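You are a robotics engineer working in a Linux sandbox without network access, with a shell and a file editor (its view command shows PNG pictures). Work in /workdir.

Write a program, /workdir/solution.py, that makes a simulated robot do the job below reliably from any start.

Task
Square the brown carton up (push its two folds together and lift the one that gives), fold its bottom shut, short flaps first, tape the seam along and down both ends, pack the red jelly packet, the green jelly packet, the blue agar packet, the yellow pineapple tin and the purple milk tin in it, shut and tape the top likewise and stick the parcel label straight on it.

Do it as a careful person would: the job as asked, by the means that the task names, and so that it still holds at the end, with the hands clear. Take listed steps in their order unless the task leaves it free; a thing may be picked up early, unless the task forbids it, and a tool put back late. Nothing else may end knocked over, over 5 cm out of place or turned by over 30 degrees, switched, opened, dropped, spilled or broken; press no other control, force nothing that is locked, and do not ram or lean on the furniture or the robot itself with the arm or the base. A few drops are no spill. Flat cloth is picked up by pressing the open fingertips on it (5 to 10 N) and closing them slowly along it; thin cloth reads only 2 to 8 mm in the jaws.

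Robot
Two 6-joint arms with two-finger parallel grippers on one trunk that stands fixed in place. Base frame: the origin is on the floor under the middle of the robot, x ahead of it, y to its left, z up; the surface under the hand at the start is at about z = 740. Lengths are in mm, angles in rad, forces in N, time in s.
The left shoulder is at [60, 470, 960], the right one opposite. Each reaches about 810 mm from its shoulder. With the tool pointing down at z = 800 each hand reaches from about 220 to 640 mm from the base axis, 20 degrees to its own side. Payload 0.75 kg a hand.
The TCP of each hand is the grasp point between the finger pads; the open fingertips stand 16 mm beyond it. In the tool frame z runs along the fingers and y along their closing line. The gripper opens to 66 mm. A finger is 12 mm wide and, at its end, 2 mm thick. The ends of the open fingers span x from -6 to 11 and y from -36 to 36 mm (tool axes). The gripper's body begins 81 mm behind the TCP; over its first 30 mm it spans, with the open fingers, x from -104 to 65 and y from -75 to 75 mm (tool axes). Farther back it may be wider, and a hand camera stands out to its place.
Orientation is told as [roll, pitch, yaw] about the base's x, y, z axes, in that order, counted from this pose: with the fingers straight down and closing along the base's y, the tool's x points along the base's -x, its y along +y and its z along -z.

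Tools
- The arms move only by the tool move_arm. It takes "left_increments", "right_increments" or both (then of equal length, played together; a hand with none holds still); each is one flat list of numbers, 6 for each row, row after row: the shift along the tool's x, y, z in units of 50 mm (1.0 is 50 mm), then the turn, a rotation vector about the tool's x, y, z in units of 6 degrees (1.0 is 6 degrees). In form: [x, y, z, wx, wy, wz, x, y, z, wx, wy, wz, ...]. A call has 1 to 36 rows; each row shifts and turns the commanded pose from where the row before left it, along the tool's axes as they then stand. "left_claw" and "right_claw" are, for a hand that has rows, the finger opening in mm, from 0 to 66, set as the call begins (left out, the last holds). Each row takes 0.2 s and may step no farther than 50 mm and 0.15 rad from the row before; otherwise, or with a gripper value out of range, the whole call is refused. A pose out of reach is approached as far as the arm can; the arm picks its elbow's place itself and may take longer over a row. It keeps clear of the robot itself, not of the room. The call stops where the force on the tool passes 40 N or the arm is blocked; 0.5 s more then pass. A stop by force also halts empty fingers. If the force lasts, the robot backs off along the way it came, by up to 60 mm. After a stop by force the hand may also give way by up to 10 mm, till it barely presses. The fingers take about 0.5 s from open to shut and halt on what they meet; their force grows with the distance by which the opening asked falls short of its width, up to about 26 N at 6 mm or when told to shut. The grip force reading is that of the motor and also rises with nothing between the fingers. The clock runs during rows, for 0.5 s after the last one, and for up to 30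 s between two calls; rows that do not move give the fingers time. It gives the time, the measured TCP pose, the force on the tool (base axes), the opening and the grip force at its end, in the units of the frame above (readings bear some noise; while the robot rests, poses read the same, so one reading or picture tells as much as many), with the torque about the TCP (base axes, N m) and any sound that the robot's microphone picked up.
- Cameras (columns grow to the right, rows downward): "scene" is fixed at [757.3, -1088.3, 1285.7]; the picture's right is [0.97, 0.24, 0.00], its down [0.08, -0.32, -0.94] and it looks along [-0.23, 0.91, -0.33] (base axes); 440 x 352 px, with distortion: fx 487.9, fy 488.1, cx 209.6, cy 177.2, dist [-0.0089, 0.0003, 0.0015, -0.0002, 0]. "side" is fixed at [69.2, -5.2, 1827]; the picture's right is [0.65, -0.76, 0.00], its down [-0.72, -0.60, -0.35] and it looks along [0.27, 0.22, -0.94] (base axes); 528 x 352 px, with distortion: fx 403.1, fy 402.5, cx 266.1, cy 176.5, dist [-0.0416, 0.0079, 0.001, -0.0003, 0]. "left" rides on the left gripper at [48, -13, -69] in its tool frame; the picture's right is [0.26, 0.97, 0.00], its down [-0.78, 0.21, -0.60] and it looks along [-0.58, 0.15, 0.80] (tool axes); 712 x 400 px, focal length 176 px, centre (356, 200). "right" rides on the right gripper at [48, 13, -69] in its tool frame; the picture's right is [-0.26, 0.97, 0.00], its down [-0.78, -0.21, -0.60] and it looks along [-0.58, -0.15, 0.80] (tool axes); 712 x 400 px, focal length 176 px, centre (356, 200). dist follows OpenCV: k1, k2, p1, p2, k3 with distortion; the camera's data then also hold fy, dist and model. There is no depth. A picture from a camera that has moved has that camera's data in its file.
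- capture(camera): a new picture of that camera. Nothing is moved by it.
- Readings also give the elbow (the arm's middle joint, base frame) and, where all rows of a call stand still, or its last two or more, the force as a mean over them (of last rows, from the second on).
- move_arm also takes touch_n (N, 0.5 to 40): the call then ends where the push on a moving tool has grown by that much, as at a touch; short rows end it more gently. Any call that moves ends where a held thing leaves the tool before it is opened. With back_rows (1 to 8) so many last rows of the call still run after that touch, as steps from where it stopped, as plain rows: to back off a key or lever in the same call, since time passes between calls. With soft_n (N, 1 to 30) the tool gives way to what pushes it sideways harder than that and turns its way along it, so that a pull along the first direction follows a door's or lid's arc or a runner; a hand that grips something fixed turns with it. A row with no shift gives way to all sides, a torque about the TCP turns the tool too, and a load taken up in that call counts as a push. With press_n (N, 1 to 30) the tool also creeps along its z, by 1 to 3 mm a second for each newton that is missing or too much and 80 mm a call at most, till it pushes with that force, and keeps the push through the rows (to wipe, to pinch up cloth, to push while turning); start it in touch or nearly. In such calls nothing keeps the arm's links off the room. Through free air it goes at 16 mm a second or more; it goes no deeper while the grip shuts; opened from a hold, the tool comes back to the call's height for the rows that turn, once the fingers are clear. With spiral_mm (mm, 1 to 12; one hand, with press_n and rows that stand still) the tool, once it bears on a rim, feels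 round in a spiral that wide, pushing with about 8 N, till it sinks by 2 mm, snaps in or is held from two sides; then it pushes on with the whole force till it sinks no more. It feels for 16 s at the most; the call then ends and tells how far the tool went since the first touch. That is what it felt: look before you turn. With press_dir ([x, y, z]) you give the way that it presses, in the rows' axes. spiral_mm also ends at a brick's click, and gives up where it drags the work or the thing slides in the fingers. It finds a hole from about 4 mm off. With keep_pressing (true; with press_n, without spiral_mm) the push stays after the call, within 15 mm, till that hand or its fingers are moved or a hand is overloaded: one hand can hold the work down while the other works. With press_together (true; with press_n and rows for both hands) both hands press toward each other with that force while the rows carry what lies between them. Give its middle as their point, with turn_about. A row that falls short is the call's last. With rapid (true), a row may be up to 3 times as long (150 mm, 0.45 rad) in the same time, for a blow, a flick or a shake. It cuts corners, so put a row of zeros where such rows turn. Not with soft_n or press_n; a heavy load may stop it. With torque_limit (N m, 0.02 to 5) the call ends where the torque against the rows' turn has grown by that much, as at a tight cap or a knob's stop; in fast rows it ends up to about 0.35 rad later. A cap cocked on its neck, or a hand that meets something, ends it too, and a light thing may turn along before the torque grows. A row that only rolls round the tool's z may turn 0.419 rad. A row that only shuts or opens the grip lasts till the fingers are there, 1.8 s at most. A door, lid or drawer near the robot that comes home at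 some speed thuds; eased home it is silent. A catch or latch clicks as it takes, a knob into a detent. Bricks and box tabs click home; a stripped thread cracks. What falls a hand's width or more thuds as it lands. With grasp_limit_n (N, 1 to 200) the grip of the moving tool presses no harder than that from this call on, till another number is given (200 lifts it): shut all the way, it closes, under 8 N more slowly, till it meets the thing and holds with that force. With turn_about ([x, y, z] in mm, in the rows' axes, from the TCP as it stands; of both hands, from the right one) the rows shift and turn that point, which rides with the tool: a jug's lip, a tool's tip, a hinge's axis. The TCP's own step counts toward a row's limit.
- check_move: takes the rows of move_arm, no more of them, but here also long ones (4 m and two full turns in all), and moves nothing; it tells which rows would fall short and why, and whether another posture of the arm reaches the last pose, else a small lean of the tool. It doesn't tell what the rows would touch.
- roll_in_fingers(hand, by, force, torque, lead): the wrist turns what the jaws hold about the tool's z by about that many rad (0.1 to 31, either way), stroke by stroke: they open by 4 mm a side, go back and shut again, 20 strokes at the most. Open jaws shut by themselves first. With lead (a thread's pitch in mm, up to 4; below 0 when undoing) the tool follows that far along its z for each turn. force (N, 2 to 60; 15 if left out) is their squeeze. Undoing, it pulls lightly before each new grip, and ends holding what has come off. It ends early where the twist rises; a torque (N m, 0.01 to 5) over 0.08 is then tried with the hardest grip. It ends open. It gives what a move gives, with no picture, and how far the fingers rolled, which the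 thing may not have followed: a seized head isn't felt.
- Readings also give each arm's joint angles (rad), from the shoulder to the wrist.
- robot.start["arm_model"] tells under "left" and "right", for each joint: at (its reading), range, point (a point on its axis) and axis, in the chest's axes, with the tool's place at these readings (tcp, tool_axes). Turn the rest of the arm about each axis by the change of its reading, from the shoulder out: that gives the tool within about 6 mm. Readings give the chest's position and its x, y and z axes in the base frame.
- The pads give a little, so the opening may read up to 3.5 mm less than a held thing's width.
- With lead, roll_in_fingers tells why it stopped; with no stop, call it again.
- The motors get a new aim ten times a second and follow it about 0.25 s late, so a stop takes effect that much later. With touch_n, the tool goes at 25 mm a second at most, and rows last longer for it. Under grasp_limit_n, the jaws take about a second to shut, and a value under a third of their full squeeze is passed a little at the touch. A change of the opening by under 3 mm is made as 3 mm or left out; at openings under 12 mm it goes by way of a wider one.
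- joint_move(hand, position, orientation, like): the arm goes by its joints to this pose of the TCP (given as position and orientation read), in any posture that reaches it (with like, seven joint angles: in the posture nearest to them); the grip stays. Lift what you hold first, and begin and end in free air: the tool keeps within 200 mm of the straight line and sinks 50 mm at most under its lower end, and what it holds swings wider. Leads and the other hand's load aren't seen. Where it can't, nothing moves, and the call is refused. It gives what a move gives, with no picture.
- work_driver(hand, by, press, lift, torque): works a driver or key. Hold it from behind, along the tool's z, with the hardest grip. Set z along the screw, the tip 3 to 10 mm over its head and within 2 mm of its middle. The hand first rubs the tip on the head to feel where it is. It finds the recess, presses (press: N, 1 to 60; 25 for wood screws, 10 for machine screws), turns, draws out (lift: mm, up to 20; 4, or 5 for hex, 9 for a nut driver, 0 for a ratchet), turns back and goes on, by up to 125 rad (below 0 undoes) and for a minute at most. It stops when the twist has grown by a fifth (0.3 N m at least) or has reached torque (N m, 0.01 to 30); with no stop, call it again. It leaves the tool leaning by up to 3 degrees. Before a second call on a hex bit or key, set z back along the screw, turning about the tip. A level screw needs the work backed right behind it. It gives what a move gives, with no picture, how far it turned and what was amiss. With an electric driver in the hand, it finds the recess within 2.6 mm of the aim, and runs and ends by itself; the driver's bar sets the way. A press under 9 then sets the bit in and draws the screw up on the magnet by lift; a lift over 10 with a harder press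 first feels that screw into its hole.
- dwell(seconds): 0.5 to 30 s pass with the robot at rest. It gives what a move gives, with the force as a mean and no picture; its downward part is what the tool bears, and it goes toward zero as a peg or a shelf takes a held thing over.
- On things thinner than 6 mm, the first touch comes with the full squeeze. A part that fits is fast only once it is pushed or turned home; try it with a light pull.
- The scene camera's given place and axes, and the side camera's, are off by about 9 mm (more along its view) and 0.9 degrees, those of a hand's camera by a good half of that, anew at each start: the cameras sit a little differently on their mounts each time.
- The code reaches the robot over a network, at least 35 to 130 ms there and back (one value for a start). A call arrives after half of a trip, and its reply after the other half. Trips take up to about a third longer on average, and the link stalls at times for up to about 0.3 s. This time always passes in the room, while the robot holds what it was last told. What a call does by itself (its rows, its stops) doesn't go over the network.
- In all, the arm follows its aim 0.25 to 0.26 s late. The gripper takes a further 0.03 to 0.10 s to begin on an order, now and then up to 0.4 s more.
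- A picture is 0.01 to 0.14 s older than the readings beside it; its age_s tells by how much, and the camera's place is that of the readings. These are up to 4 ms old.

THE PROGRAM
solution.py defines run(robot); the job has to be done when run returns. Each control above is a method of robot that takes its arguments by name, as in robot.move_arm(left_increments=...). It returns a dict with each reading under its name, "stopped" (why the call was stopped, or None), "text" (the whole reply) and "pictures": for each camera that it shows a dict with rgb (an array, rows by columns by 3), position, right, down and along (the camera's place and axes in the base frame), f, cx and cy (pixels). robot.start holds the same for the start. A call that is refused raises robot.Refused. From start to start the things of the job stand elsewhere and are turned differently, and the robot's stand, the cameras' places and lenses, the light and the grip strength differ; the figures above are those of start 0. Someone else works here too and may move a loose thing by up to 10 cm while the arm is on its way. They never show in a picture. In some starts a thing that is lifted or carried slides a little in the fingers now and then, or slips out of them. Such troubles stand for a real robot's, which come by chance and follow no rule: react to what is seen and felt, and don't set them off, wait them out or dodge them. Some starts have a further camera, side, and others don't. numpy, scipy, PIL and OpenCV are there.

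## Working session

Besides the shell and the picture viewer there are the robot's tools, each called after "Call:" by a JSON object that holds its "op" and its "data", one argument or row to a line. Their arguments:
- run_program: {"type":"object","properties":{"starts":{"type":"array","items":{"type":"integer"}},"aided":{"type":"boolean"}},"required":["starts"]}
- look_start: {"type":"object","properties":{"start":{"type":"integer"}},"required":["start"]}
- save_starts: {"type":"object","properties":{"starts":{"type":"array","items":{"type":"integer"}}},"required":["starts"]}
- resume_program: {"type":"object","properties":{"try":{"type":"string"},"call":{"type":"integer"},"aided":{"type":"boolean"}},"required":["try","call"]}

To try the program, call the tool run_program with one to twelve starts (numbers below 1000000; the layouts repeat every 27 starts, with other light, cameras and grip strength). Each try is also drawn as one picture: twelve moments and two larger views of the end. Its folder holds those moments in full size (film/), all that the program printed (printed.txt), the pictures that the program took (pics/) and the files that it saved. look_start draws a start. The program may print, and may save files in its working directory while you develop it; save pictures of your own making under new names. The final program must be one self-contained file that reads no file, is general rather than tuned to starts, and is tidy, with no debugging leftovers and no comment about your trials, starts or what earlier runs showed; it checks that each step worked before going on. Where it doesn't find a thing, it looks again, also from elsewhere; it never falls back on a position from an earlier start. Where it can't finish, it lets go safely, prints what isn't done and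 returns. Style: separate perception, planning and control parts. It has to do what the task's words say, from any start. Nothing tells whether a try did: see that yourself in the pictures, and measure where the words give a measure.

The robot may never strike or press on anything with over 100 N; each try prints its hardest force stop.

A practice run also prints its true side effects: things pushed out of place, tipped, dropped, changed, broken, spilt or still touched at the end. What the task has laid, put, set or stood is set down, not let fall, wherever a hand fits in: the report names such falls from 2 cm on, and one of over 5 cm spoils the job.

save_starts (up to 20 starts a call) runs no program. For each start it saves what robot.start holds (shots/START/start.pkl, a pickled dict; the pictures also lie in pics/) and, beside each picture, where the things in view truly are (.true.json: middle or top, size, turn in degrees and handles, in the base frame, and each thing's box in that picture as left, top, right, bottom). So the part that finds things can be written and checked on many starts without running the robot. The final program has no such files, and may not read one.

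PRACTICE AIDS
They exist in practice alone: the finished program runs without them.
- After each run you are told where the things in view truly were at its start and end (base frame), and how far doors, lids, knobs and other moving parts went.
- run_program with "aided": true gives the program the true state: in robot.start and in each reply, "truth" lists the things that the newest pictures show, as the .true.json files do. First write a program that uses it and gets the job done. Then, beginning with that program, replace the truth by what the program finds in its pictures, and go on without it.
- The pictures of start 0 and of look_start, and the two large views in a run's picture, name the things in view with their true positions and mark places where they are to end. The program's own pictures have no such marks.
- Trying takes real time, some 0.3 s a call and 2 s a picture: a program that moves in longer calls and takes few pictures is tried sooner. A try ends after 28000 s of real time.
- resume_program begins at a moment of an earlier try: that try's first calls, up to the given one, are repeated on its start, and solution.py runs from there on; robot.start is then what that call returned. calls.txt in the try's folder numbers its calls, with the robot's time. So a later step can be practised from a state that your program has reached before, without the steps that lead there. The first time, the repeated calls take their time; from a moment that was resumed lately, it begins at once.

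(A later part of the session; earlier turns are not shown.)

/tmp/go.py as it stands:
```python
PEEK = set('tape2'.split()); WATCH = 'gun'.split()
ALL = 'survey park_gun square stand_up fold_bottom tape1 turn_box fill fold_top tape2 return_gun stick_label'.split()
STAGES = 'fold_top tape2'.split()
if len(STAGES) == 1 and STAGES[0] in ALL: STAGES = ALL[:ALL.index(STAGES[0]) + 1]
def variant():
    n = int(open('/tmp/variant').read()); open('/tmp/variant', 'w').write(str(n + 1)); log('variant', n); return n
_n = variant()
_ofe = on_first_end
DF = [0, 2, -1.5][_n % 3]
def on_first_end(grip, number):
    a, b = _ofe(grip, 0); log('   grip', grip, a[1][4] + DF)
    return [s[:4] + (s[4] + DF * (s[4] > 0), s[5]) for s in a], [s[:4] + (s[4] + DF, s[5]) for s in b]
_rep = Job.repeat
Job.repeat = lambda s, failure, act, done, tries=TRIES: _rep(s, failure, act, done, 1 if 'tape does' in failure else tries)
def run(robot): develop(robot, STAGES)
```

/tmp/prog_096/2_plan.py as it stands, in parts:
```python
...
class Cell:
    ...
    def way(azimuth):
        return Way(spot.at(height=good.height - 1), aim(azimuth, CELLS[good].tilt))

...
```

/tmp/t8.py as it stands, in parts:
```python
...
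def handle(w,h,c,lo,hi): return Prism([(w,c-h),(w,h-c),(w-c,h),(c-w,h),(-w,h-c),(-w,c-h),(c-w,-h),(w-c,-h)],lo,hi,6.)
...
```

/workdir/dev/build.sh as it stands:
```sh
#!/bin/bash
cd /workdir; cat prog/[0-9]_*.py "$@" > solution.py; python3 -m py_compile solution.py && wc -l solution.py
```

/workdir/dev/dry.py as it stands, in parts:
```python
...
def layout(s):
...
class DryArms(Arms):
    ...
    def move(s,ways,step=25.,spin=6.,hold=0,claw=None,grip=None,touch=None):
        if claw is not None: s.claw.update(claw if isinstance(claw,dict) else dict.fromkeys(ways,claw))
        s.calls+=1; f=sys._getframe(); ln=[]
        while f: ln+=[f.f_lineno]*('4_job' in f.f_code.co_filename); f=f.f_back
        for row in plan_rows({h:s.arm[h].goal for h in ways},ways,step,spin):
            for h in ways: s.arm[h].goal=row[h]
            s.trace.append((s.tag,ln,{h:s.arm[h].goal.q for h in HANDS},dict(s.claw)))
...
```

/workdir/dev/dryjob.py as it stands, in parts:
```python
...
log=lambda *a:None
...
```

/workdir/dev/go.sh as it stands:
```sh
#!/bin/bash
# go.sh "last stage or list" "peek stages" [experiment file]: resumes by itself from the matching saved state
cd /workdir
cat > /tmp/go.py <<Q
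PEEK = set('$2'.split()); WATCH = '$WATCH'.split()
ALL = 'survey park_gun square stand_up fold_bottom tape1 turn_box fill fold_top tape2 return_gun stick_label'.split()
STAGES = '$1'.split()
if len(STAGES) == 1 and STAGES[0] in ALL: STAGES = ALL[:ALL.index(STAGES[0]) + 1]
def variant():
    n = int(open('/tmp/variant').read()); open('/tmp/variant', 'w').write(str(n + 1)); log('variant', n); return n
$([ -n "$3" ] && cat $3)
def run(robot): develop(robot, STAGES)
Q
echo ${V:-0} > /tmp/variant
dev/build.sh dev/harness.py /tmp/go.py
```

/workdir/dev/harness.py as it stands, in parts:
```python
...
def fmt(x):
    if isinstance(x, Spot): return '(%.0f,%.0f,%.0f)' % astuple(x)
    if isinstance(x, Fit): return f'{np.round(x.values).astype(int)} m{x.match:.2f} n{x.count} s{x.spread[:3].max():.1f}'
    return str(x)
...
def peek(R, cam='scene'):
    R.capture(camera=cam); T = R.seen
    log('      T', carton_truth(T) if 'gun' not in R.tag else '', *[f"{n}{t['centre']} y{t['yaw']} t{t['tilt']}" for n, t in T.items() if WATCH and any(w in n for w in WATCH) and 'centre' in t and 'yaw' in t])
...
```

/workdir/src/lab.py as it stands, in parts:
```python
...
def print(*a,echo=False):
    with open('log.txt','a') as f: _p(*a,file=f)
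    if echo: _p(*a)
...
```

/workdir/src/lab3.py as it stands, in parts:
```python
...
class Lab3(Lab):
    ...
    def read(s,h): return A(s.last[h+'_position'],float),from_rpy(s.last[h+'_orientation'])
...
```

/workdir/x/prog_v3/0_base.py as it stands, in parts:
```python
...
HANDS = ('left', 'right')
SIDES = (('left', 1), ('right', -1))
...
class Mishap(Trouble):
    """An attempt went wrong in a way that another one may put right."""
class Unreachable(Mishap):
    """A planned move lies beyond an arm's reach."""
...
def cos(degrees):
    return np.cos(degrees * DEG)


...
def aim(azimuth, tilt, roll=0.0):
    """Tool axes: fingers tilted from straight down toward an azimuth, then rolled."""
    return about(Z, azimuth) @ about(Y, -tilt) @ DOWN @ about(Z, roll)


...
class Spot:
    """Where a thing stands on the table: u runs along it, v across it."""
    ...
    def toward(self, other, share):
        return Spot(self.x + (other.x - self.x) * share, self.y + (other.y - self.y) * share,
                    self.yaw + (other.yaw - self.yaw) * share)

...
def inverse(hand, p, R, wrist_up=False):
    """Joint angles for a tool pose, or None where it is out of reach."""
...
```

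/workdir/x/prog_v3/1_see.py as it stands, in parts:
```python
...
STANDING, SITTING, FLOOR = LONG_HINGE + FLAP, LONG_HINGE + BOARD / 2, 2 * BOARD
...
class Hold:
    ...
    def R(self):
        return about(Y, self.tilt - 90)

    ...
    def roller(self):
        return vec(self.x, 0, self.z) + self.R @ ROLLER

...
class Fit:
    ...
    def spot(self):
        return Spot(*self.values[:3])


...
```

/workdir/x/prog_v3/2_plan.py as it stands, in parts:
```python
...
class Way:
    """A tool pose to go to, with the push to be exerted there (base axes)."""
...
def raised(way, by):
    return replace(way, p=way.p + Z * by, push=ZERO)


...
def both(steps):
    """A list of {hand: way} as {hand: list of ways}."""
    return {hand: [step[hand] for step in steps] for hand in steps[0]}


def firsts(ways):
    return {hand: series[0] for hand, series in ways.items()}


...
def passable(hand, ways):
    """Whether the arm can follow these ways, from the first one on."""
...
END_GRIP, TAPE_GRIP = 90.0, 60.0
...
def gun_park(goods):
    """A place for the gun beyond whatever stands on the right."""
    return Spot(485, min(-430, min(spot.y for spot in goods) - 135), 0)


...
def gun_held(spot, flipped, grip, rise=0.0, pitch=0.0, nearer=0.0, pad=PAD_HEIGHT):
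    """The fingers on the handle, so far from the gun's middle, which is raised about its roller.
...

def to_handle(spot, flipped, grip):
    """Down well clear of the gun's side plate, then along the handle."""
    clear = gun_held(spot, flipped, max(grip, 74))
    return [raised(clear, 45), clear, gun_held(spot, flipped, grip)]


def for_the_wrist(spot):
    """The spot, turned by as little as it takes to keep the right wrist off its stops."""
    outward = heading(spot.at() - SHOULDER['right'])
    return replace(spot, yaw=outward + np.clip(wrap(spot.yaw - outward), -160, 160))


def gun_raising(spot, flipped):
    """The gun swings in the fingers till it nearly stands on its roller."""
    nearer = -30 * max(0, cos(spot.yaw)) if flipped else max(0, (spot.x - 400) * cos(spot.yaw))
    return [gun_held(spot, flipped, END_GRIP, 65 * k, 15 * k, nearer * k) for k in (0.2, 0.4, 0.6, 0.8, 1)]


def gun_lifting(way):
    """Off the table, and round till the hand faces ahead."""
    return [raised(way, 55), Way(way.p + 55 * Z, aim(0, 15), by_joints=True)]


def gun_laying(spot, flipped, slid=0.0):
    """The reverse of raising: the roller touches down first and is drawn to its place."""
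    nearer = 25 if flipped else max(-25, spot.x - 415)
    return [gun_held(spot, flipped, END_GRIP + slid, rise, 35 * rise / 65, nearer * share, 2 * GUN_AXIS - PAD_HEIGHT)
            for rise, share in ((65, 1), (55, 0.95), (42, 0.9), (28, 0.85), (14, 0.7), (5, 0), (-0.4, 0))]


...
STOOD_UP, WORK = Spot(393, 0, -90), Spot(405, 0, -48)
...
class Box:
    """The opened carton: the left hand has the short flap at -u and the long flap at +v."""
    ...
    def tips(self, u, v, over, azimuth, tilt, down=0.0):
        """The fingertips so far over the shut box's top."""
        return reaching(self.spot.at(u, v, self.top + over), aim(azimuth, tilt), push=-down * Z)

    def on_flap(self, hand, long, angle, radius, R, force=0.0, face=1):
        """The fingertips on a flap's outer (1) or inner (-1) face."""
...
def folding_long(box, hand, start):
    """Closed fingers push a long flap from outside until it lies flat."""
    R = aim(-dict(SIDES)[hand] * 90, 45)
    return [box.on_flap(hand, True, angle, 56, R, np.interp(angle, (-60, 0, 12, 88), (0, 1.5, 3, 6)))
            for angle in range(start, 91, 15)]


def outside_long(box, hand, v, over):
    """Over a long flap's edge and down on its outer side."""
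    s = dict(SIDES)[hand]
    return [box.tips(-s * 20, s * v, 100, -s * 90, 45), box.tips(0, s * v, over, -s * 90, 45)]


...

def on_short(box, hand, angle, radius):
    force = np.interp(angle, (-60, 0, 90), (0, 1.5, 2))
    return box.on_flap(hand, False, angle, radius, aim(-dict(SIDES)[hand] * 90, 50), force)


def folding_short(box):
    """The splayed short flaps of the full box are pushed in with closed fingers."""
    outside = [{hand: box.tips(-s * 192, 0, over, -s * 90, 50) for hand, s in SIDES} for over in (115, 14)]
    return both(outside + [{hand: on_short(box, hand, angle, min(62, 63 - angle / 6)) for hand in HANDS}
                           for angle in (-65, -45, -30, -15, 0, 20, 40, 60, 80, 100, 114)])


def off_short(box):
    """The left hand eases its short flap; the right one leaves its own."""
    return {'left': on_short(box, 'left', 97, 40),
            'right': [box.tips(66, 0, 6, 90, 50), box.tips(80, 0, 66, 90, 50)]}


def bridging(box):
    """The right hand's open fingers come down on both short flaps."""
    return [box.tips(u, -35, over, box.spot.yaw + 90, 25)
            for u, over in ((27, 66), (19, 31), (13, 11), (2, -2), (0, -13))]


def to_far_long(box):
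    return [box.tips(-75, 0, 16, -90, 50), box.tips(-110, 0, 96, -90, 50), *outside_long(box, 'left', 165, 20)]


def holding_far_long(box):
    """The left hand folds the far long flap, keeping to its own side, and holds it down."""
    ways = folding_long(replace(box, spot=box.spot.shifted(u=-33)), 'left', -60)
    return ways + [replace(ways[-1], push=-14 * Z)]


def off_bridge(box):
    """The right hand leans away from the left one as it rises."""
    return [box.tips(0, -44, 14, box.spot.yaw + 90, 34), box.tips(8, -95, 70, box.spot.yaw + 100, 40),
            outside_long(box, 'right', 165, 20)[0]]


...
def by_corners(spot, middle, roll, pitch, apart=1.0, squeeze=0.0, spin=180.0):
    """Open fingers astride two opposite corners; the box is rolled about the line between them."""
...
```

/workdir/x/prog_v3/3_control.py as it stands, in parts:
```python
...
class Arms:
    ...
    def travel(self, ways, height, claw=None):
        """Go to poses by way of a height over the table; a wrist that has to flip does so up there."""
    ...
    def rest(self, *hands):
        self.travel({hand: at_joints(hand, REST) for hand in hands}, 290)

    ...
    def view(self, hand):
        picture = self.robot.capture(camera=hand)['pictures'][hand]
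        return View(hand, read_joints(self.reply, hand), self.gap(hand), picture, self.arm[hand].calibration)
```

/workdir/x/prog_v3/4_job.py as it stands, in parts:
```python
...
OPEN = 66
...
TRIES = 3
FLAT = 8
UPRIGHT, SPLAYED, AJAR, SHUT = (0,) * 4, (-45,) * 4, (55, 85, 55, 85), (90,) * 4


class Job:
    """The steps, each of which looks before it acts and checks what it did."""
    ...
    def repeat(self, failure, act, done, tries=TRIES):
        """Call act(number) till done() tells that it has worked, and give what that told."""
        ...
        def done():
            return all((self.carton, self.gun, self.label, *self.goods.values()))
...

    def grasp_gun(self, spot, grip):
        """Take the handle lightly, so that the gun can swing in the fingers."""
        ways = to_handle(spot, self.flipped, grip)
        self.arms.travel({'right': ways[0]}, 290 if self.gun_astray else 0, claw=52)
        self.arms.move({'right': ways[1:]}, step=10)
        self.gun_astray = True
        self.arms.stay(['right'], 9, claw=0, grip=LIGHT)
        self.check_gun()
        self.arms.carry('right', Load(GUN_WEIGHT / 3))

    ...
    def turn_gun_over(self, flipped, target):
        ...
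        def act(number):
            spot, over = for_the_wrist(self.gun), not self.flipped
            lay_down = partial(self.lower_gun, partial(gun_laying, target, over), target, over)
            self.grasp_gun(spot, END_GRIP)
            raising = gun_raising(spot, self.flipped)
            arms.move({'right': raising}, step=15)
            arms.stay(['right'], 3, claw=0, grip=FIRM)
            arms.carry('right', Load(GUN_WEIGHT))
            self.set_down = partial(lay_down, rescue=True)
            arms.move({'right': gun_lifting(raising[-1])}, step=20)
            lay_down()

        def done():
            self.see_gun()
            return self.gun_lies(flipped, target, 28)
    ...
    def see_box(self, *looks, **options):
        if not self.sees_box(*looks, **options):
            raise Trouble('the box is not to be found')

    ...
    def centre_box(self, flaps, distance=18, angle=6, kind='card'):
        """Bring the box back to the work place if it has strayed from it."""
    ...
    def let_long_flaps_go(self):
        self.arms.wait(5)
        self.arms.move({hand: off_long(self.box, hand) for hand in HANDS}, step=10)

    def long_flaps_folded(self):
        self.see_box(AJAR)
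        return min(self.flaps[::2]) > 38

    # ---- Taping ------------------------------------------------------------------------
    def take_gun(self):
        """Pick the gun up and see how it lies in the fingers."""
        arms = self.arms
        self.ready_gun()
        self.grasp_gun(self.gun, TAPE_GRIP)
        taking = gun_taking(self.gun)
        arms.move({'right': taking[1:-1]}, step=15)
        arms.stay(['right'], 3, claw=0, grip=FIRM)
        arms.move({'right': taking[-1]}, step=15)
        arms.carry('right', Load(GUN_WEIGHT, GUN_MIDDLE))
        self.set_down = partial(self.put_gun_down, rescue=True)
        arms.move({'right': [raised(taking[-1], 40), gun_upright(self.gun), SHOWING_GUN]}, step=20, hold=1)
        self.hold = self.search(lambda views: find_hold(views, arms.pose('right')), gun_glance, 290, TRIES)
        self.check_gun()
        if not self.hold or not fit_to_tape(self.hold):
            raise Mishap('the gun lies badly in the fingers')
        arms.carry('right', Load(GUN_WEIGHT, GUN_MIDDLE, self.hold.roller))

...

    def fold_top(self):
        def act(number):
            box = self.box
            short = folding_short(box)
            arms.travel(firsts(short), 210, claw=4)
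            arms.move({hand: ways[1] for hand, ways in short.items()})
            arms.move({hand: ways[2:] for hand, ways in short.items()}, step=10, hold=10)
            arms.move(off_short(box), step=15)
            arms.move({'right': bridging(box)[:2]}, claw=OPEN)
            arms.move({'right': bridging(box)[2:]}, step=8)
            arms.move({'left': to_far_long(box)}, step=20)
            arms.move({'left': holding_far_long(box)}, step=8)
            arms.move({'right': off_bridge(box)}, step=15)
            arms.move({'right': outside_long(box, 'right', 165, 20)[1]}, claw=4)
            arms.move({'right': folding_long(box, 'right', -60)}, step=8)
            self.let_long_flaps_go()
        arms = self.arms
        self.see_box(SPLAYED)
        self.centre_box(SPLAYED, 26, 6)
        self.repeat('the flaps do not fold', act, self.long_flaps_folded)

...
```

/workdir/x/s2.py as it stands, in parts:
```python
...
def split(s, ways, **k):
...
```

```bash
cd /workdir && python3 - <<'E'
import re
p='prog/2_plan.py'; s=open(p).read()
s=s.replace('''def to_handle(spot, flipped, grip):
    """Down well clear of the gun's side plate, then along the handle."""
    clear = gun_held(spot, flipped, max(grip, 74))
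    return [raised(clear, 45), clear, gun_held(spot, flipped, grip)]
''','''def to_handle(spot, flipped, grip, pitch=0.0):
    """Down well clear of the gun's side plate, then along the handle."""
    clear = gun_held(spot, flipped, max(grip, 74), pitch=pitch)
    return [raised(clear, 45), clear, gun_held(spot, flipped, grip, pitch=pitch)]
''')
s=s.replace('''def gun_raising(spot, flipped):
    """The gun swings in the fingers till it nearly stands on its roller."""
    nearer = -30 * max(0, cos(spot.yaw)) if flipped else max(0, (spot.x - 400) * cos(spot.yaw))
    return [gun_held(spot, flipped, END_GRIP, 65 * k, 15 * k, nearer * k) for k in (0.2, 0.4, 0.6, 0.8, 1)]


def gun_lifting(way):
    """Off the table, and round till the hand faces ahead."""
    return [raised(way, 55), Way(way.p + 55 * Z, aim(0, 15), by_joints=True)]
''','''def gun_raising(spot, flipped, pitch):
    """The gun swings in the fingers till it nearly stands on its roller; a far one is drawn nearer."""
    roller_is_far = flipped != (cos(spot.yaw) > 0)
    nearer = cos(spot.yaw) * (max(0, spot.x - 400) if roller_is_far else max(-30, spot.x - 515))
    return [gun_held(spot, flipped, END_GRIP, 65 * k, pitch + (15 - pitch) * k, nearer * k)
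            for k in (0.2, 0.4, 0.6, 0.8, 1)]


def gun_lifting(way):
    """Off the table, and round till the hand faces ahead."""
    return [raised(way, 55), Way(way.p + 55 * Z, aim(0, 15), by_joints=True)]


def gun_picking(spot, flipped):
    """The ways to the handle, up and away, with the fingers as upright as the arm's reach allows."""
    for pitch in (0, -12, 12, -24, 24):
        raising = gun_raising(spot, flipped, pitch)
        stages = to_handle(spot, flipped, END_GRIP, pitch), raising, gun_lifting(raising[-1])
        if passable('right', sum(stages, [])):
            return stages
    raise Unreachable('the tape gun lies out of reach')
''')
s=s.replace('''def on_short(box, hand, angle, radius):''','''def reopening(box, hand):
    """The left hand's closed fingers get under the long flap on this hand's side and bend it outward again."""
    s = dict(SIDES)[hand]
    azimuth = box.spot.yaw + s * 48
    arc = [box.on_flap(hand, True, angle, 55, aim(azimuth, 27), 2, -1) for angle in range(60, -81, -20)]
    return [*(box.tips(0, -s * 6, over, azimuth, 27) for over in (100, 24)), *arc, raised(arc[-2], 85)]


def on_short(box, hand, angle, radius):''')
open(p,'w').write(s)

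p='prog/4_job.py'; s=open(p).read()
s=s.replace('''UPRIGHT, SPLAYED, AJAR, SHUT = (0,) * 4, (-45,) * 4, (55, 85, 55, 85), (90,) * 4
''','''UPRIGHT, SPLAYED, AJAR, SHUT = (0,) * 4, (-45,) * 4, (55, 85, 55, 85), (90,) * 4
HALF_FOLDED = [(near, short, far, short) for short in (75, -45) for near, far in product((55, 0, -45), repeat=2)]
''')
s=s.replace('''    def grasp_gun(self, spot, grip):
        """Take the handle lightly, so that the gun can swing in the fingers."""
        ways = to_handle(spot, self.flipped, grip)
''','''    def grasp_gun(self, ways):
        """Take the handle lightly, so that the gun can swing in the fingers."""
''')
s=s.replace('''            spot, over = for_the_wrist(self.gun), not self.flipped
            lay_down = partial(self.lower_gun, partial(gun_laying, target, over), target, over)
            self.grasp_gun(spot, END_GRIP)
            raising = gun_raising(spot, self.flipped)
''','''            over = not self.flipped
            approach, raising, lifting = gun_picking(for_the_wrist(self.gun), self.flipped)
            lay_down = partial(self.lower_gun, partial(gun_laying, target, over), target, over)
            self.grasp_gun(approach)
''')
s=s.replace("arms.move({'right': gun_lifting(raising[-1])}, step=20)","arms.move({'right': leaving}, step=20)").replace("approach, raising, lifting = gun_picking","approach, raising, leaving = gun_picking")
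s=s.replace("self.grasp_gun(self.gun, TAPE_GRIP)","self.grasp_gun(to_handle(self.gun, True, TAPE_GRIP))")
s=s.replace('''    def long_flaps_folded(self):
        self.see_box(AJAR)
        return min(self.flaps[::2]) > 38
''','''    def long_flaps_folded(self):
        self.see_box(AJAR, *HALF_FOLDED)
        return min(self.flaps[::2]) > 38 and min(self.flaps[1::2]) > 70
''')
s=s.replace('''    def fold_top(self):
        def act(number):
            box = self.box
''','''    def reopen_long_flaps(self):
        arms = self.arms
        arms.rest('right')
        for hand, angle in zip(HANDS, self.flaps[2::-2]):
            if angle > -25:
                ways = reopening(self.box, hand)
                arms.travel({'left': ways[0]}, 210, claw=4)
                arms.move({'left': ways[1:-1]}, step=8, hold=5)
                arms.move({'left': ways[-1]}, step=15)
        self.see_box(*HALF_FOLDED)

    def fold_top(self):
        def act(number):
            if number:
                self.centre_box(self.flaps, 26, 6)
                self.reopen_long_flaps()
            box = self.box
''')
s=s.replace("self.repeat('the flaps do not fold', act, self.long_flaps_folded)","self.repeat('the flaps do not fold', act, self.long_flaps_folded, TRIES + 1)")
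open(p,'w').write(s)
E
dev/build.sh; cat dev/lib.py | head -60
cat > /tmp/g.py <<'E'
exec(open('/workdir/dev/dry.py').read().split("if __name__")[0])
from collections import Counter
def pitch_of(spot,fl):
    try: st=gun_picking(for_the_wrist(spot),fl)
    except Unreachable: return None
    z=st[0][0].R[:,2]; return int(round(np.degrees(np.arccos(-z[2]))))
print('home',Counter(pitch_of(layout(s)['gun'],False) for s in range(27)))
print('park',Counter(pitch_of(gun_park(layout(s)['goods'].values()),True) for s in range(27)))
for fl in (False,True):
  for y in (-600,-450,-300):
    print(fl,y)
    for x in (340,400,460,520,580,640):
        print('  ',x,' '.join('%4s'%pitch_of(Spot(x,y,a),fl) for a in range(-180,180,30)))
E
python3 /tmp/g.py
```

```text
2520 solution.py
import sys,glob,json,pickle,time
for f in sorted(glob.glob('/workdir/prog/[0-9]_*.py')): exec(compile(open(f).read(),f,'exec'))
np.set_printoptions(precision=2,suppress=True,linewidth=220)
sys.path.insert(0,'/workdir/tools')
from mont import mont
def rdir(r,s='*'): return sorted(glob.glob(f'/workdir/runs/{r:03d}_start{s}'))[0]
def records(d):
    f=open(d+'/views.pkl','rb'); out=[]
    while True:
        try: out.append(pickle.load(f))
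        except EOFError: break
    for cam in ('left','right','scene','side'):
        rs=[r for r in out if r['cam']==cam]; fs=sorted(glob.glob(f'{d}/pics/*_{cam}.png'),key=lambda f:int(f.split('/')[-1].split('_')[0]))
        for r,f in zip(rs[::-1],fs[::-1]): r['file']=f
    return out
def rgb(r): return cv2.imread(r['file'])[:,:,::-1].copy()
def mkview(r,cal):
    h=r['cam']; v=View(h,read_joints(r['reply'],h),r['reply'][h+'_finger_gap'],dict(r['pic'],rgb=rgb(r)),cal); v.rec=r; return v
def alltruth(recs):
    T={}
    for r in recs[::-1]: T.update(r['seen'])
    return T
def draw(view,model,kind=None,k=2,reach=3,crop=None):
    im=cv2.resize(view.rgb[:,:,::-1].astype(np.uint8),None,fx=k,fy=k,interpolation=cv2.INTER_CUBIC)
    o=outline_of(view,model)
    cl=find_edges(view,o,kind,reach) if kind and len(o.part) else None
    for i,u in enumerate(o.pixels):
        c=(255,0,0) if cl is None or cl[2][i] else (0,255,0) if cl[1][i]>0 and abs(cl[0][i])<1.5 else (0,0,255)
        cv2.circle(im,tuple(np.rint((u+.5)*k*16-8).astype(int).tolist()),14,c,-1,cv2.LINE_AA,4)
    return im[:250*k] if crop is None else im[crop[1]*k:crop[3]*k,crop[0]*k:crop[2]*k]
SETS=[(74,7)]+[(75,s) for s in (42,56,64,72,48,79)]
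def calof(d):
    cal=Calibration(); cal.__dict__.update(pickle.load(open(d+'/after_survey.pkl','rb'))['cal']); return cal
def jobof(d,stage): return pickle.load(open(f'{d}/after_{stage}.pkl','rb'))['job']
home Counter({0: 27})
park Counter({0: 27})
False -600
   340    0    0    0    0    0    0    0    0    0    0    0    0
   400    0    0    0    0    0    0    0    0    0    0    0    0
   460    0    0    0    0    0    0    0    0    0    0    0    0
   520    0    0    0    0    0    0    0    0    0    0    0    0
   580   12   12 None None    0    0    0    0 None None   12   12
   640 None None None None None    0    0    0 None None None None
False -450
   340    0    0    0    0    0    0    0    0    0    0    0    0
   400    0    0    0    0    0    0    0    0    0    0    0    0
   460    0    0    0    0    0    0    0    0    0    0    0    0
   520    0    0    0    0    0    0    0    0    0    0    0    0
   580   12   12    0 None    0    0    0    0    0 None    0   12
   640 None None None None None    0    0    0 None None None None
False -300
   340    0    0    0    0    0    0    0    0    0    0    0    0
   400    0    0    0    0    0    0    0    0    0    0    0    0
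   460    0    0    0    0    0    0    0    0    0    0    0    0
   520    0    0    0    0    0    0    0    0    0    0    0    0
   580   24   24   24 None None    0    0    0    0 None None   12
   640 None None None None None    0    0    0 None None None None
True -600
   340    0    0    0    0    0    0    0    0    0    0    0    0
   400    0    0    0    0    0    0    0    0    0    0    0    0
   460    0    0    0    0    0    0    0    0    0    0    0    0
   520    0    0    0    0    0    0    0    0    0    0    0    0
   580    0    0 None None   12   24   24   12 None None    0    0
   640    0    0 None None None None None None None None None    0
True -450
   340    0    0    0    0    0    0    0    0    0    0    0    0
   400    0    0    0    0    0    0    0    0    0    0    0    0
   460    0    0    0    0    0    0    0    0    0    0    0    0
   520    0    0    0    0    0    0    0    0    0    0    0    0
   580    0    0    0 None    0   12   12   12    0 None    0    0
   640    0    0 None None None None None None None None None    0
True -300
   340    0    0    0    0    0    0    0    0    0    0    0    0
   400    0    0    0    0    0    0    0    0    0    0    0    0
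   460    0    0    0    0    0    0    0    0    0    0    0    0
   520    0    0    0    0    0    0    0    0    0    0    0    0
   580    0    0    0 None None   12   24   24   24 None None    0
   640    0    0 None None None None None None None None None    0
```

```bash
cd /workdir && python3 - <<'E'
p='prog/2_plan.py'; s=open(p).read()
old=s[s.index("def gun_picking"):s.index("def gun_laying")]
new='''def gun_picking(spot, flipped):
    """The ways to the handle, up and away, with the fingers as upright as the arm's reach allows."""
    def stages(pitch):
        raising = gun_raising(spot, flipped, pitch)
        return to_handle(spot, flipped, END_GRIP, pitch), raising, gun_lifting(raising[-1])
    options = [stages(pitch) for pitch in (0, -12, 12, -24, 24)]
    return next((option for option in options if passable('right', sum(option, []))), options[0])


'''
s=s.replace(old,new); open(p,'w').write(s)
E
cat > x/foldfail.py <<'E'
# the first attempt at the top is spoilt in various ways
_ft=Job.fold_top; _rep=Job.repeat
def _fold_top(self):
    v=variant(); arms=self.arms
    def spoilt():
        box=self.box; short=folding_short(box)
        if v!=4:
            arms.travel(firsts(short), 210, claw=4)
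            arms.move({hand: ways[1] for hand, ways in short.items()})
            arms.move({hand: ways[2:] for hand, ways in short.items()}, step=10, hold=10)
            arms.move(off_short(box), step=15)
        else:
            arms.travel({h:outside_long(box,h,165,20)[0] for h in HANDS},210,claw=4)
            arms.move({h:outside_long(box,h,165,20)[1] for h in HANDS})
            arms.move({h:folding_long(box,h,-60) for h in HANDS},step=8); self.let_long_flaps_go(); return
        if v==0: raise Mishap('test')
        arms.move({'right': bridging(box)[:2]}, claw=OPEN)
        if v!=1: arms.move({'right': bridging(box)[2:]}, step=8)
        arms.move({'left': to_far_long(box)}, step=20)
        arms.move({'left': holding_far_long(box)}, step=8)
        if v==2: raise Mishap('test')
        arms.move({'right': off_bridge(box)}, step=15)
        arms.move({'right': outside_long(box, 'right', 165, 20)[1]}, claw=4)
        arms.move({'right': folding_long(box, 'right', -60)}, step=8)
        self.let_long_flaps_go()
    def rep(s,failure,act,done,tries=3):
        if failure=='the flaps do not fold':
            def d():
                r=done(); peek(arms.robot); log('   CHECK folded',r,np.round(s.flaps)); return r
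            return _rep(s,failure,lambda n: act(n) if n else spoilt(),d,tries)
        return _rep(s,failure,act,done,tries)
    Job.repeat=rep; _ft(self)
Job.fold_top=_fold_top
E
V=1 dev/go.sh "fill fold_top" "" x/foldfail.py; python3 dev/dry.py "park_gun fold_top return_gun"
```

```text
2664 solution.pyTraceback (most recent call last):
  File "/workdir/dev/dry.py", line 55, in <module>
    try: getattr(job,name.rstrip('12'))()
         ~~~~~~~~~~~~~~~~~~~~~~~~~~~~~~^^
  File "/workdir/prog/4_job.py", line 658, in fold_top
    self.see_box(SPLAYED)
    ~~~~~~~~~~~~^^^^^^^^^
  File "/workdir/prog/4_job.py", line 385, in see_box
    if not self.sees_box(*looks, **options):
           ~~~~~~~~~~~~~^^^^^^^^^^^^^^^^^^^
  File "/workdir/prog/4_job.py", line 374, in sees_box
    top = box.top + FLAP * max(0, cos(np.abs(looks[0]).min()))
          ^^^^^^^
AttributeError: 'NoneType' object has no attribute 'top'
```

Call:
{"op": "resume_program", "data": {
  "try": "121_start1015",
  "call": 283,
  "aided": true
}}

```text
start 1015: the program ran to its end; ended at 780 s after 52 calls; force stops 0; side effects: none; picture: runs/129_start1015/film.png
truly, at the start (base frame, mm): brown carton middle [457.0, 63.0, 742.0], turned -92.0 degrees; red jelly packet middle [325.0, 286.0, 755.0], turned -85.0 degrees; brown carton inside top [418.0, 64.0, 818.0], turned -92.0 degrees; green jelly packet middle [406.0, 284.0, 755.0], turned -99.0 degrees; blue agar packet middle [422.0, 434.0, 752.0], turned -120.0 degrees; yellow pineapple tin middle [304.0, 443.0, 758.0], turned -90.0 degrees; purple milk tin middle [347.0, -398.0, 757.0], turned -109.0 degrees; parcel label middle [538.0, 374.0, 815.0], turned -75.0 degrees; brown carton back bottom flap middle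 [369.0, -85.0, 751.0], turned to 0.0 degrees (shut 90.0, open 0.0); brown carton right bottom flap middle [372.0, -115.0, 744.0], turned to -0.0 degrees (shut 90.0, open 0.0); brown carton front bottom flap middle [373.0, 65.0, 742.0], turned to 0.0 degrees (shut 90.0, open 0.0); brown carton back wall middle [452.0, -87.0, 751.0], turned to 178.0 degrees (shut 90.0, open 0.0); brown carton left bottom flap middle [378.0, 95.0, 748.0], turned to 0.0 degrees (shut 90.0, open 0.0); brown carton left wall middle [458.0, 93.0, 748.0], turned to 2.0 degrees (shut 90.0, open 0.0); brown carton back top flap middle [536.0, -90.0, 751.0], turned to 0.0 degrees (shut 90.0, open 0.0); label feeder middle [563.0, 381.0, 777.0], turned -75.0 degrees
truly, at the end (base frame, mm): brown carton middle [390.0, 23.0, 787.0], turned -5.0 degrees; red jelly packet middle [451.0, -19.0, 762.0], turned -7.0 degrees; brown carton inside top [384.0, -53.0, 748.0], turned -5.0 degrees; green jelly packet middle [445.0, -93.0, 762.0], turned -9.0 degrees; blue agar packet middle [320.0, -77.0, 759.0], turned -5.0 degrees; yellow pineapple tin middle [327.0, 1.0, 765.0], turned -20.0 degrees; purple milk tin middle [380.0, -32.0, 762.0], turned -73.0 degrees; parcel label middle [538.0, 374.0, 815.0], turned -75.0 degrees; brown carton back top flap middle [382.0, -155.0, 862.0], turned to -39.9 degrees (shut 90.0, open 0.0); brown carton front top flap middle [391.0, 33.0, 870.0], turned to -14.6 degrees (shut 90.0, open 0.0); brown carton left top flap middle [315.0, -46.0, 846.0], turned to 63.1 degrees (shut 90.0, open 0.0); brown carton right top flap middle [460.0, -61.0, 847.0], turned to 61.6 degrees (shut 90.0, open 0.0); brown carton back wall middle [384.0, -130.0, 787.0], turned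 to 92.6 degrees (shut 90.0, open 0.0); brown carton left wall middle [281.0, -45.0, 787.0], turned to 87.4 degrees (shut 90.0, open 0.0); brown carton back bottom flap middle [387.0, -92.0, 742.0], turned to 90.0 degrees (shut 90.0, open 0.0); brown carton right wall middle [494.0, -63.0, 787.0], turned to 87.4 degrees (shut 90.0, open 0.0)
truly, parts that move: brown carton back bottom flap turns from 90 (shut) to 0 (open) degrees: 0 at the start, 0 to 90.5 on the way, 90 at the end; brown carton right bottom flap turns from 90 (shut) to 0 (open) degrees: -0 at the start, -2.7 to 172 on the way, 89.8 at the end; brown carton front bottom flap turns from 90 (shut) to 0 (open) degrees: 0 at the start, 0 to 90.5 on the way, 90.1 at the end; brown carton back wall turns from 90 (shut) to 0 (open) degrees: 178 at the start, 45 to 178 on the way, 92.6 at the end; brown carton left bottom flap turns from 90 (shut) to 0 (open) degrees: 0 at the start, -0.5 to 172 on the way, 89.8 at the end; brown carton left wall turns from 90 (shut) to 0 (open) degrees: 2 at the start, 2 to 135 on the way, 87.4 at the end; brown carton back top flap turns from 90 (shut) to 0 (open) degrees: 0 at the start, -78.4 to 3.4 on the way, -39.9 at the end; brown carton left top flap turns from 90 (shut) to 0 (open) degrees: 0 at the start, -72.3 to 114.9 on the way, 63.1 at the end
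TROUBLE fold_top Trouble('the box cannot be brought to the work place')
```

```bash
cd /workdir && cat runs/129_start1015/log.txt | cut -c1-190
```

```text
RESUMED 121_start1015/after_fill.pkl 0.8
variant 1
#284 fold_top l [360 147 1003] e[-4 0 -4] F[-4 5 -2] g66/0 | r [364 -87 1009] e[0 1 2] F[6 7 0] g66/0  
   fit card [402  28 -50  92 -38 -38 -36 -36] m0.92 n295 s0.4
#287 fold_top l [389 111 887] e[1 -1 1] F[1 -1 3] g3/0 | r [412 -55 886] e[0 1 1] F[1 1 3] g4/0  
#288 fold_top l [388 84 886] e[0 0 1] F[0 0 -5] g3/0 | r [417 -82 889] e[0 2 3] F[0 0 -6] g4/0  
#289 fold_top l [366 117 1008] e[-1 0 1] F[7 -7 1] g66/0 | r [366 -115 1008] e[-1 2 1] F[4 5 0] g66/0  
   fit card [396   7 -52  92 -38 -38 -36 -35] m0.92 n269 s0.4
#292 fold_top l [277 170 961] e[0 0 1] F[6 -3 0] g4/0 | r [515 -157 962] e[0 -1 2] F[-8 -3 0] g3/0  
#293 fold_top l [278 171 859] e[1 1 0] F[1 -2 2] g4/0 | r [515 -157 860] e[0 -1 1] F[2 2 2] g3/0  
#294 fold_top l [357 67 831] e[0 -2 4] F[3 -4 7] g4/0 | r [434 -53 830] e[-2 3 4] F[0 2 7] g3/0  
#295 fold_top l [354 69 844] e[-1 -2 4] F[6 -5 -1] g4/0 | r [444 -66 914] e[-1 2 3] F[0 1 -4] g3/0  
#296 fold_top r [374 -33 883] e[-1 1 3] F[1 1 3] g66/0  
#297 fold_top l [525 121 868] e[0 1 2] F[-9 4 2] g4/0  
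#298 fold_top l [384 65 830] e[-8 8 -20] F[1 0 3] g4/0  
#299 fold_top r [277 -120 947] e[-1 2 2] F[4 6 -3] g66/0  
#300 fold_top r [264 -106 868] e[-2 1 2] F[1 1 3] g24/0  
#301 fold_top r [382 -22 846] e[3 -5 -4] F[-3 -6 6] g4/0  
#303 fold_top l [423 80 943] e[-1 1 2] F[6 -4 -3] g4/0 | r [367 -64 943] e[-1 1 2] F[6 7 -3] g4/0  
#304 fold_top l [358 124 998] e[0 0 1] F[7 -7 0] g66/0 | r [357 -109 998] e[0 1 1] F[0 0 -6] g66/0  
   fit card None
   fit card [393 -57  -6  93 -38  86 -15  75] m0.95 n338 s0.5
      T [390.0, 23.0, 787.0] y-5 t90 sh 87 b:?,?,90,? t:-15,62,-40,63
   CHECK folded False [-38.  86. -15.  75.]
#308 fold_top l [261 69 901] e[0 -2 2] F[0 -2 2] g66/0 | r [524 -185 899] e[0 -1 1] F[-2 0 0] g66/0  
   LETGO Unreachable('the left hand cannot reach [323.0, 47.0, 818.0]')
#309 fold_top l [261 70 900] e[0 -1 2] F[0 0 3] g66/0 | r [524 -185 899] e[0 -1 1] F[-2 0 1] g66/0  
#310 fold_top l [235 102 1002] e[-1 -2 2] F[0 1 -5] g66/0  
#312 fold_top r [525 -185 899] e[0 0 1] F[-15 -4 1] g66/0  
#314 fold_top l [354 59 1027] e[-1 -2 0] F[-5 5 -2] g66/0 | r [355 -174 1027] e[0 -1 0] F[1 1 4] g66/0  
   fit card [393 -56  -7  94 -38  92 -15  69] m0.94 n319 s0.6
#317 fold_top l [262 72 899] e[-1 -1 0] F[0 -1 2] g66/0 | r [523 -187 896] e[0 -2 -2] F[-15 -4 0] g66/0  
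   LETGO Unreachable('the left hand cannot reach [324.0, 48.0, 818.0]')
#318 fold_top l [261 72 899] e[-2 -2 1] F[0 -1 3] g66/0 | r [523 -187 895] e[0 -2 -3] F[-15 -5 0] g66/0  
#319 fold_top l [237 105 1001] e[-1 -1 1] F[1 0 -3] g66/0  
#321 fold_top r [523 -187 895] e[0 -2 -3] F[-10 -3 0] g66/0  
#323 fold_top l [354 59 1027] e[-1 -2 0] F[-6 6 -2] g66/0 | r [355 -172 1027] e[0 1 1] F[2 1 4] g66/0  
   fit card [393 -56  -7  93 -38  93 -15  71] m0.94 n319 s0.6
#326 fold_top l [263 73 899] e[0 -1 0] F[1 -1 3] g66/0 | r [523 -187 896] e[0 -1 -2] F[-12 -5 1] g66/0  
   LETGO Unreachable('the left hand cannot reach [324.0, 48.0, 818.0]')
#327 fold_top l [263 73 898] e[0 0 0] F[1 -1 2] g66/0 | r [523 -187 896] e[0 -1 -2] F[-11 -4 1] g66/0  
#328 fold_top l [237 105 1001] e[0 -1 1] F[1 -1 -5] g66/0  
#330 fold_top r [523 -187 895] e[0 -2 -3] F[-1 0 0] g66/0  
#332 fold_top l [353 61 1029] e[-1 0 3] F[-5 5 -2] g66/0 | r [354 -173 1026] e[-1 0 0] F[1 1 4] g66/0  
   fit card [393 -56  -6  93 -38  92 -15  69] m0.95 n322 s0.6
TROUBLE fold_top Trouble('the box cannot be brought to the work place')
      T [390.0, 23.0, 787.0] y-5 t90 sh 87 b:?,?,90,? t:-15,62,-40,63
```

View /workdir/runs/129_start1015/film.png

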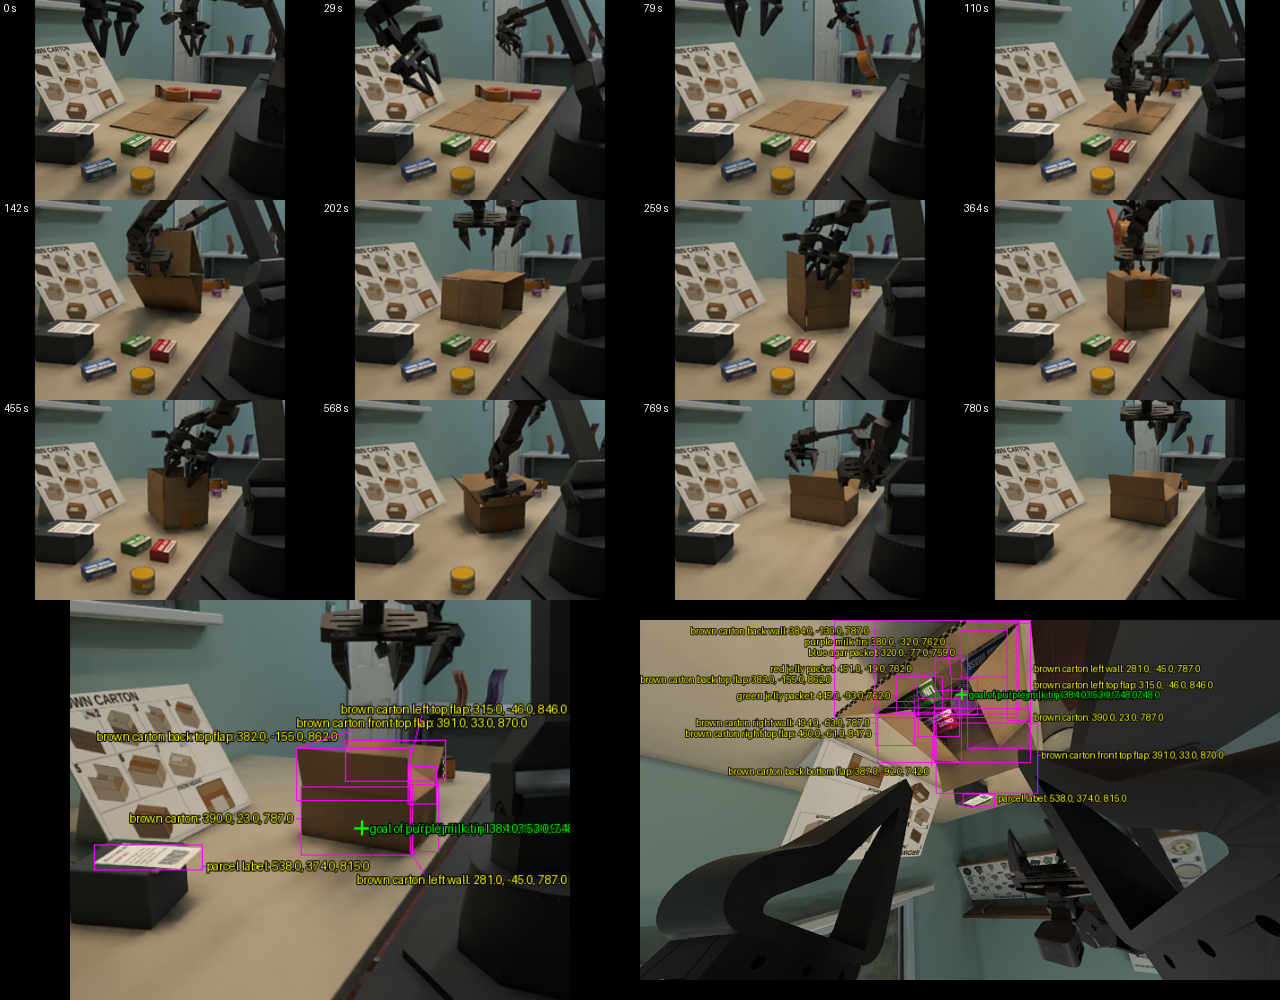

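```bash
cd /workdir && cat > /tmp/g.py <<'E'
exec(open('/workdir/dev/dry.py').read().split("if __name__")[0])
def sh(box,end,pitch):
    def step(share, apart, squeeze=0, rise=0):
        return by_corners(box.spot.toward(end, share), max(box.middle, 91) + rise, 0, pitch, apart, squeeze, spin=0)
    return both([step(0, 70, rise=80), step(0, 45), step(0, 4), *(step(k / 4, 1, 9) for k in range(5)),
            step(1, 4), step(1, 45), step(1, 70, rise=80)])
for x,y in ((393,-56),(350,-50),(350,40),(405,0),(450,-50),(450,60),(405,-100),(405,100)):
    out=[]
    for yaw in range(-90,11,10):
        box=Box(Spot(x,y,yaw),SITTING)
        out.append('/'.join(str(next((p for p in (35,45,55,25) if passable(h,sh(box,WORK,p)[h])),'--')) for h in HANDS))
    print(x,y,' '.join(out))
print(inverse('left',*(lambda w:(w.p,w.R))(sh(Box(Spot(393,-56,-6),SITTING),WORK,45)['left'][2])))
E
python3 /tmp/g.py
```

```text
393 -56 --/-- 35/45 35/35 35/35 35/35 35/35 35/35 35/35 55/35 55/-- 55/--
350 -50 45/-- 35/55 35/35 35/35 35/35 35/35 35/35 45/35 55/35 55/45 55/--
350 40 35/55 35/55 35/35 35/35 35/35 35/35 35/35 45/35 --/35 --/-- 55/--
405 0 --/55 35/45 35/35 35/35 35/35 35/35 35/35 35/35 55/-- 55/-- 55/--
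450 -50 --/-- --/35 35/35 35/35 35/35 35/35 35/35 35/35 55/-- 55/-- 55/--
450 60 --/55 45/35 35/35 35/35 35/35 35/35 35/35 35/-- 35/-- 55/-- 55/--
405 -100 --/-- --/35 35/35 35/35 35/35 35/35 35/35 35/35 55/35 55/-- 55/--
405 100 45/55 35/55 35/35 35/35 35/35 35/35 35/35 35/-- 45/-- --/-- --/--
[-1.14  0.48  2.01  2.13  0.21 -2.32]
```

```bash
cd /workdir && cat > x/foldmid.py <<'E'
def _fold_top(self):
    v=variant(); arms=self.arms
    self.see_box(SPLAYED); self.centre_box(SPLAYED, 26, 6)
    box=self.box; short=folding_short(box); log('BOX',fmt(box.spot))
    def snap(tag):
        arms.robot.tag=tag; views=[arms.view(h) for h in HANDS]; peek(arms.robot)
    arms.travel(firsts(short), 210, claw=4)
    arms.move({hand: ways[1] for hand, ways in short.items()})
    arms.move({hand: ways[2:] for hand, ways in short.items()}, step=10, hold=10); snap('short')
    arms.move(off_short(box), step=15); snap('off')
    arms.move({'right': bridging(box)[:2]}, claw=OPEN); snap('over')
    if v%2==0: arms.move({'right': bridging(box)[2:]}, step=8); snap('bridge')
    arms.move({'left': to_far_long(box)[:3]}, step=20, hold=1); snap('before')
    arms.move({'left': to_far_long(box)[3:]}, step=20)
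    arms.move({'left': holding_far_long(box)[:7]}, step=8, hold=1); snap('mid')
Job.fold_top=_fold_top
E
V=0 dev/go.sh "fill fold_top" "" x/foldmid.py
```

```text
2647 solution.py
```

Call:
{"op": "resume_program", "data": {
  "try": "129_start1015",
  "call": 283,
  "aided": true
}}

```text
start 1015: the program ran to its end; ended at 688 s after 35 calls; force stops 0; side effects: pc carton left top is still touched; pc carton back top is still touched; pc carton right top is still touched; pc carton front top is still touched; picture: runs/130_start1015/film.png
truly, at the start (base frame, mm): brown carton middle [457.0, 63.0, 742.0], turned -92.0 degrees; red jelly packet middle [325.0, 286.0, 755.0], turned -85.0 degrees; brown carton inside top [418.0, 64.0, 818.0], turned -92.0 degrees; green jelly packet middle [406.0, 284.0, 755.0], turned -99.0 degrees; blue agar packet middle [422.0, 434.0, 752.0], turned -120.0 degrees; yellow pineapple tin middle [304.0, 443.0, 758.0], turned -90.0 degrees; purple milk tin middle [347.0, -398.0, 757.0], turned -109.0 degrees; parcel label middle [538.0, 374.0, 815.0], turned -75.0 degrees; brown carton back bottom flap middle [369.0, -85.0, 751.0], turned to 0.0 degrees (shut 90.0, open 0.0); brown carton right bottom flap middle [372.0, -115.0, 744.0], turned to -0.0 degrees (shut 90.0, open 0.0); brown carton front bottom flap middle [373.0, 65.0, 742.0], turned to 0.0 degrees (shut 90.0, open 0.0); brown carton back wall middle [452.0, -87.0, 751.0], turned to 178.0 degrees (shut 90.0, open 0.0); brown carton left bottom flap middle [378.0, 95.0, 748.0], turned to 0.0 degrees (shut 90.0, open 0.0); brown carton left wall middle [458.0, 93.0, 748.0], turned to 2.0 degrees (shut 90.0, open 0.0); brown carton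 back top flap middle [536.0, -90.0, 751.0], turned to 0.0 degrees (shut 90.0, open 0.0); label feeder middle [563.0, 381.0, 777.0], turned -75.0 degrees
truly, at the end (base frame, mm): brown carton middle [446.0, 61.0, 788.0], turned -51.0 degrees; red jelly packet middle [454.0, -13.0, 762.0], turned -52.0 degrees; brown carton inside top [387.0, 12.0, 748.0], turned -51.0 degrees; green jelly packet middle [398.0, -60.0, 762.0], turned -54.0 degrees; blue agar packet middle [322.0, 40.0, 759.0], turned -50.0 degrees; yellow pineapple tin middle [375.0, 86.0, 765.0], turned -63.0 degrees; purple milk tin middle [396.0, 29.0, 763.0], turned -116.0 degrees; parcel label middle [538.0, 374.0, 815.0], turned -75.0 degrees; brown carton front top flap middle [433.0, 51.0, 868.0], turned to 25.0 degrees (shut 90.0, open 0.0); brown carton back wall middle [331.0, -42.0, 787.0], turned to 92.6 degrees (shut 90.0, open 0.0); brown carton back top flap middle [310.0, -59.0, 860.0], turned to -44.8 degrees (shut 90.0, open 0.0); brown carton right top flap middle [431.0, -45.0, 826.0], turned to 95.0 degrees (shut 90.0, open 0.0); brown carton left top flap middle [346.0, 64.0, 826.0], turned to 94.9 degrees (shut 90.0, open 0.0); brown carton back bottom flap middle [361.0, -17.0, 742.0], turned to 90.0 degrees (shut 90.0, open 0.0); brown carton right bottom flap middle [431.0, -44.0, 746.0], turned to 89.8 degrees (shut 90.0, open 0.0); brown carton right wall middle [456.0, -73.0, 787.0], turned to 87.4 degrees (shut 90.0, open 0.0)
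truly, parts that move: brown carton back bottom flap turns from 90 (shut) to 0 (open) degrees: 0 at the start, 0 to 90.2 on the way, 90 at the end; brown carton right bottom flap turns from 90 (shut) to 0 (open) degrees: -0 at the start, -0 to 90 on the way, 89.8 at the end; brown carton front bottom flap turns from 90 (shut) to 0 (open) degrees: 0 at the start, 0 to 90.2 on the way, 90.2 at the end; brown carton back wall turns from 90 (shut) to 0 (open) degrees: 178 at the start, 92.6 to 178 on the way, 92.6 at the end; brown carton left bottom flap turns from 90 (shut) to 0 (open) degrees: 0 at the start, 0 to 90 on the way, 89.9 at the end; brown carton left wall turns from 90 (shut) to 0 (open) degrees: 2 at the start, 2 to 87.4 on the way, 87.4 at the end; brown carton back top flap turns from 90 (shut) to 0 (open) degrees: 0 at the start, -44.8 to 0 on the way, -44.8 at the end; brown carton right top flap turns from 90 (shut) to 0 (open) degrees: -38.6 at the start, -38.6 to 112.4 on the way, 95 at the end
fold_top 318;
```

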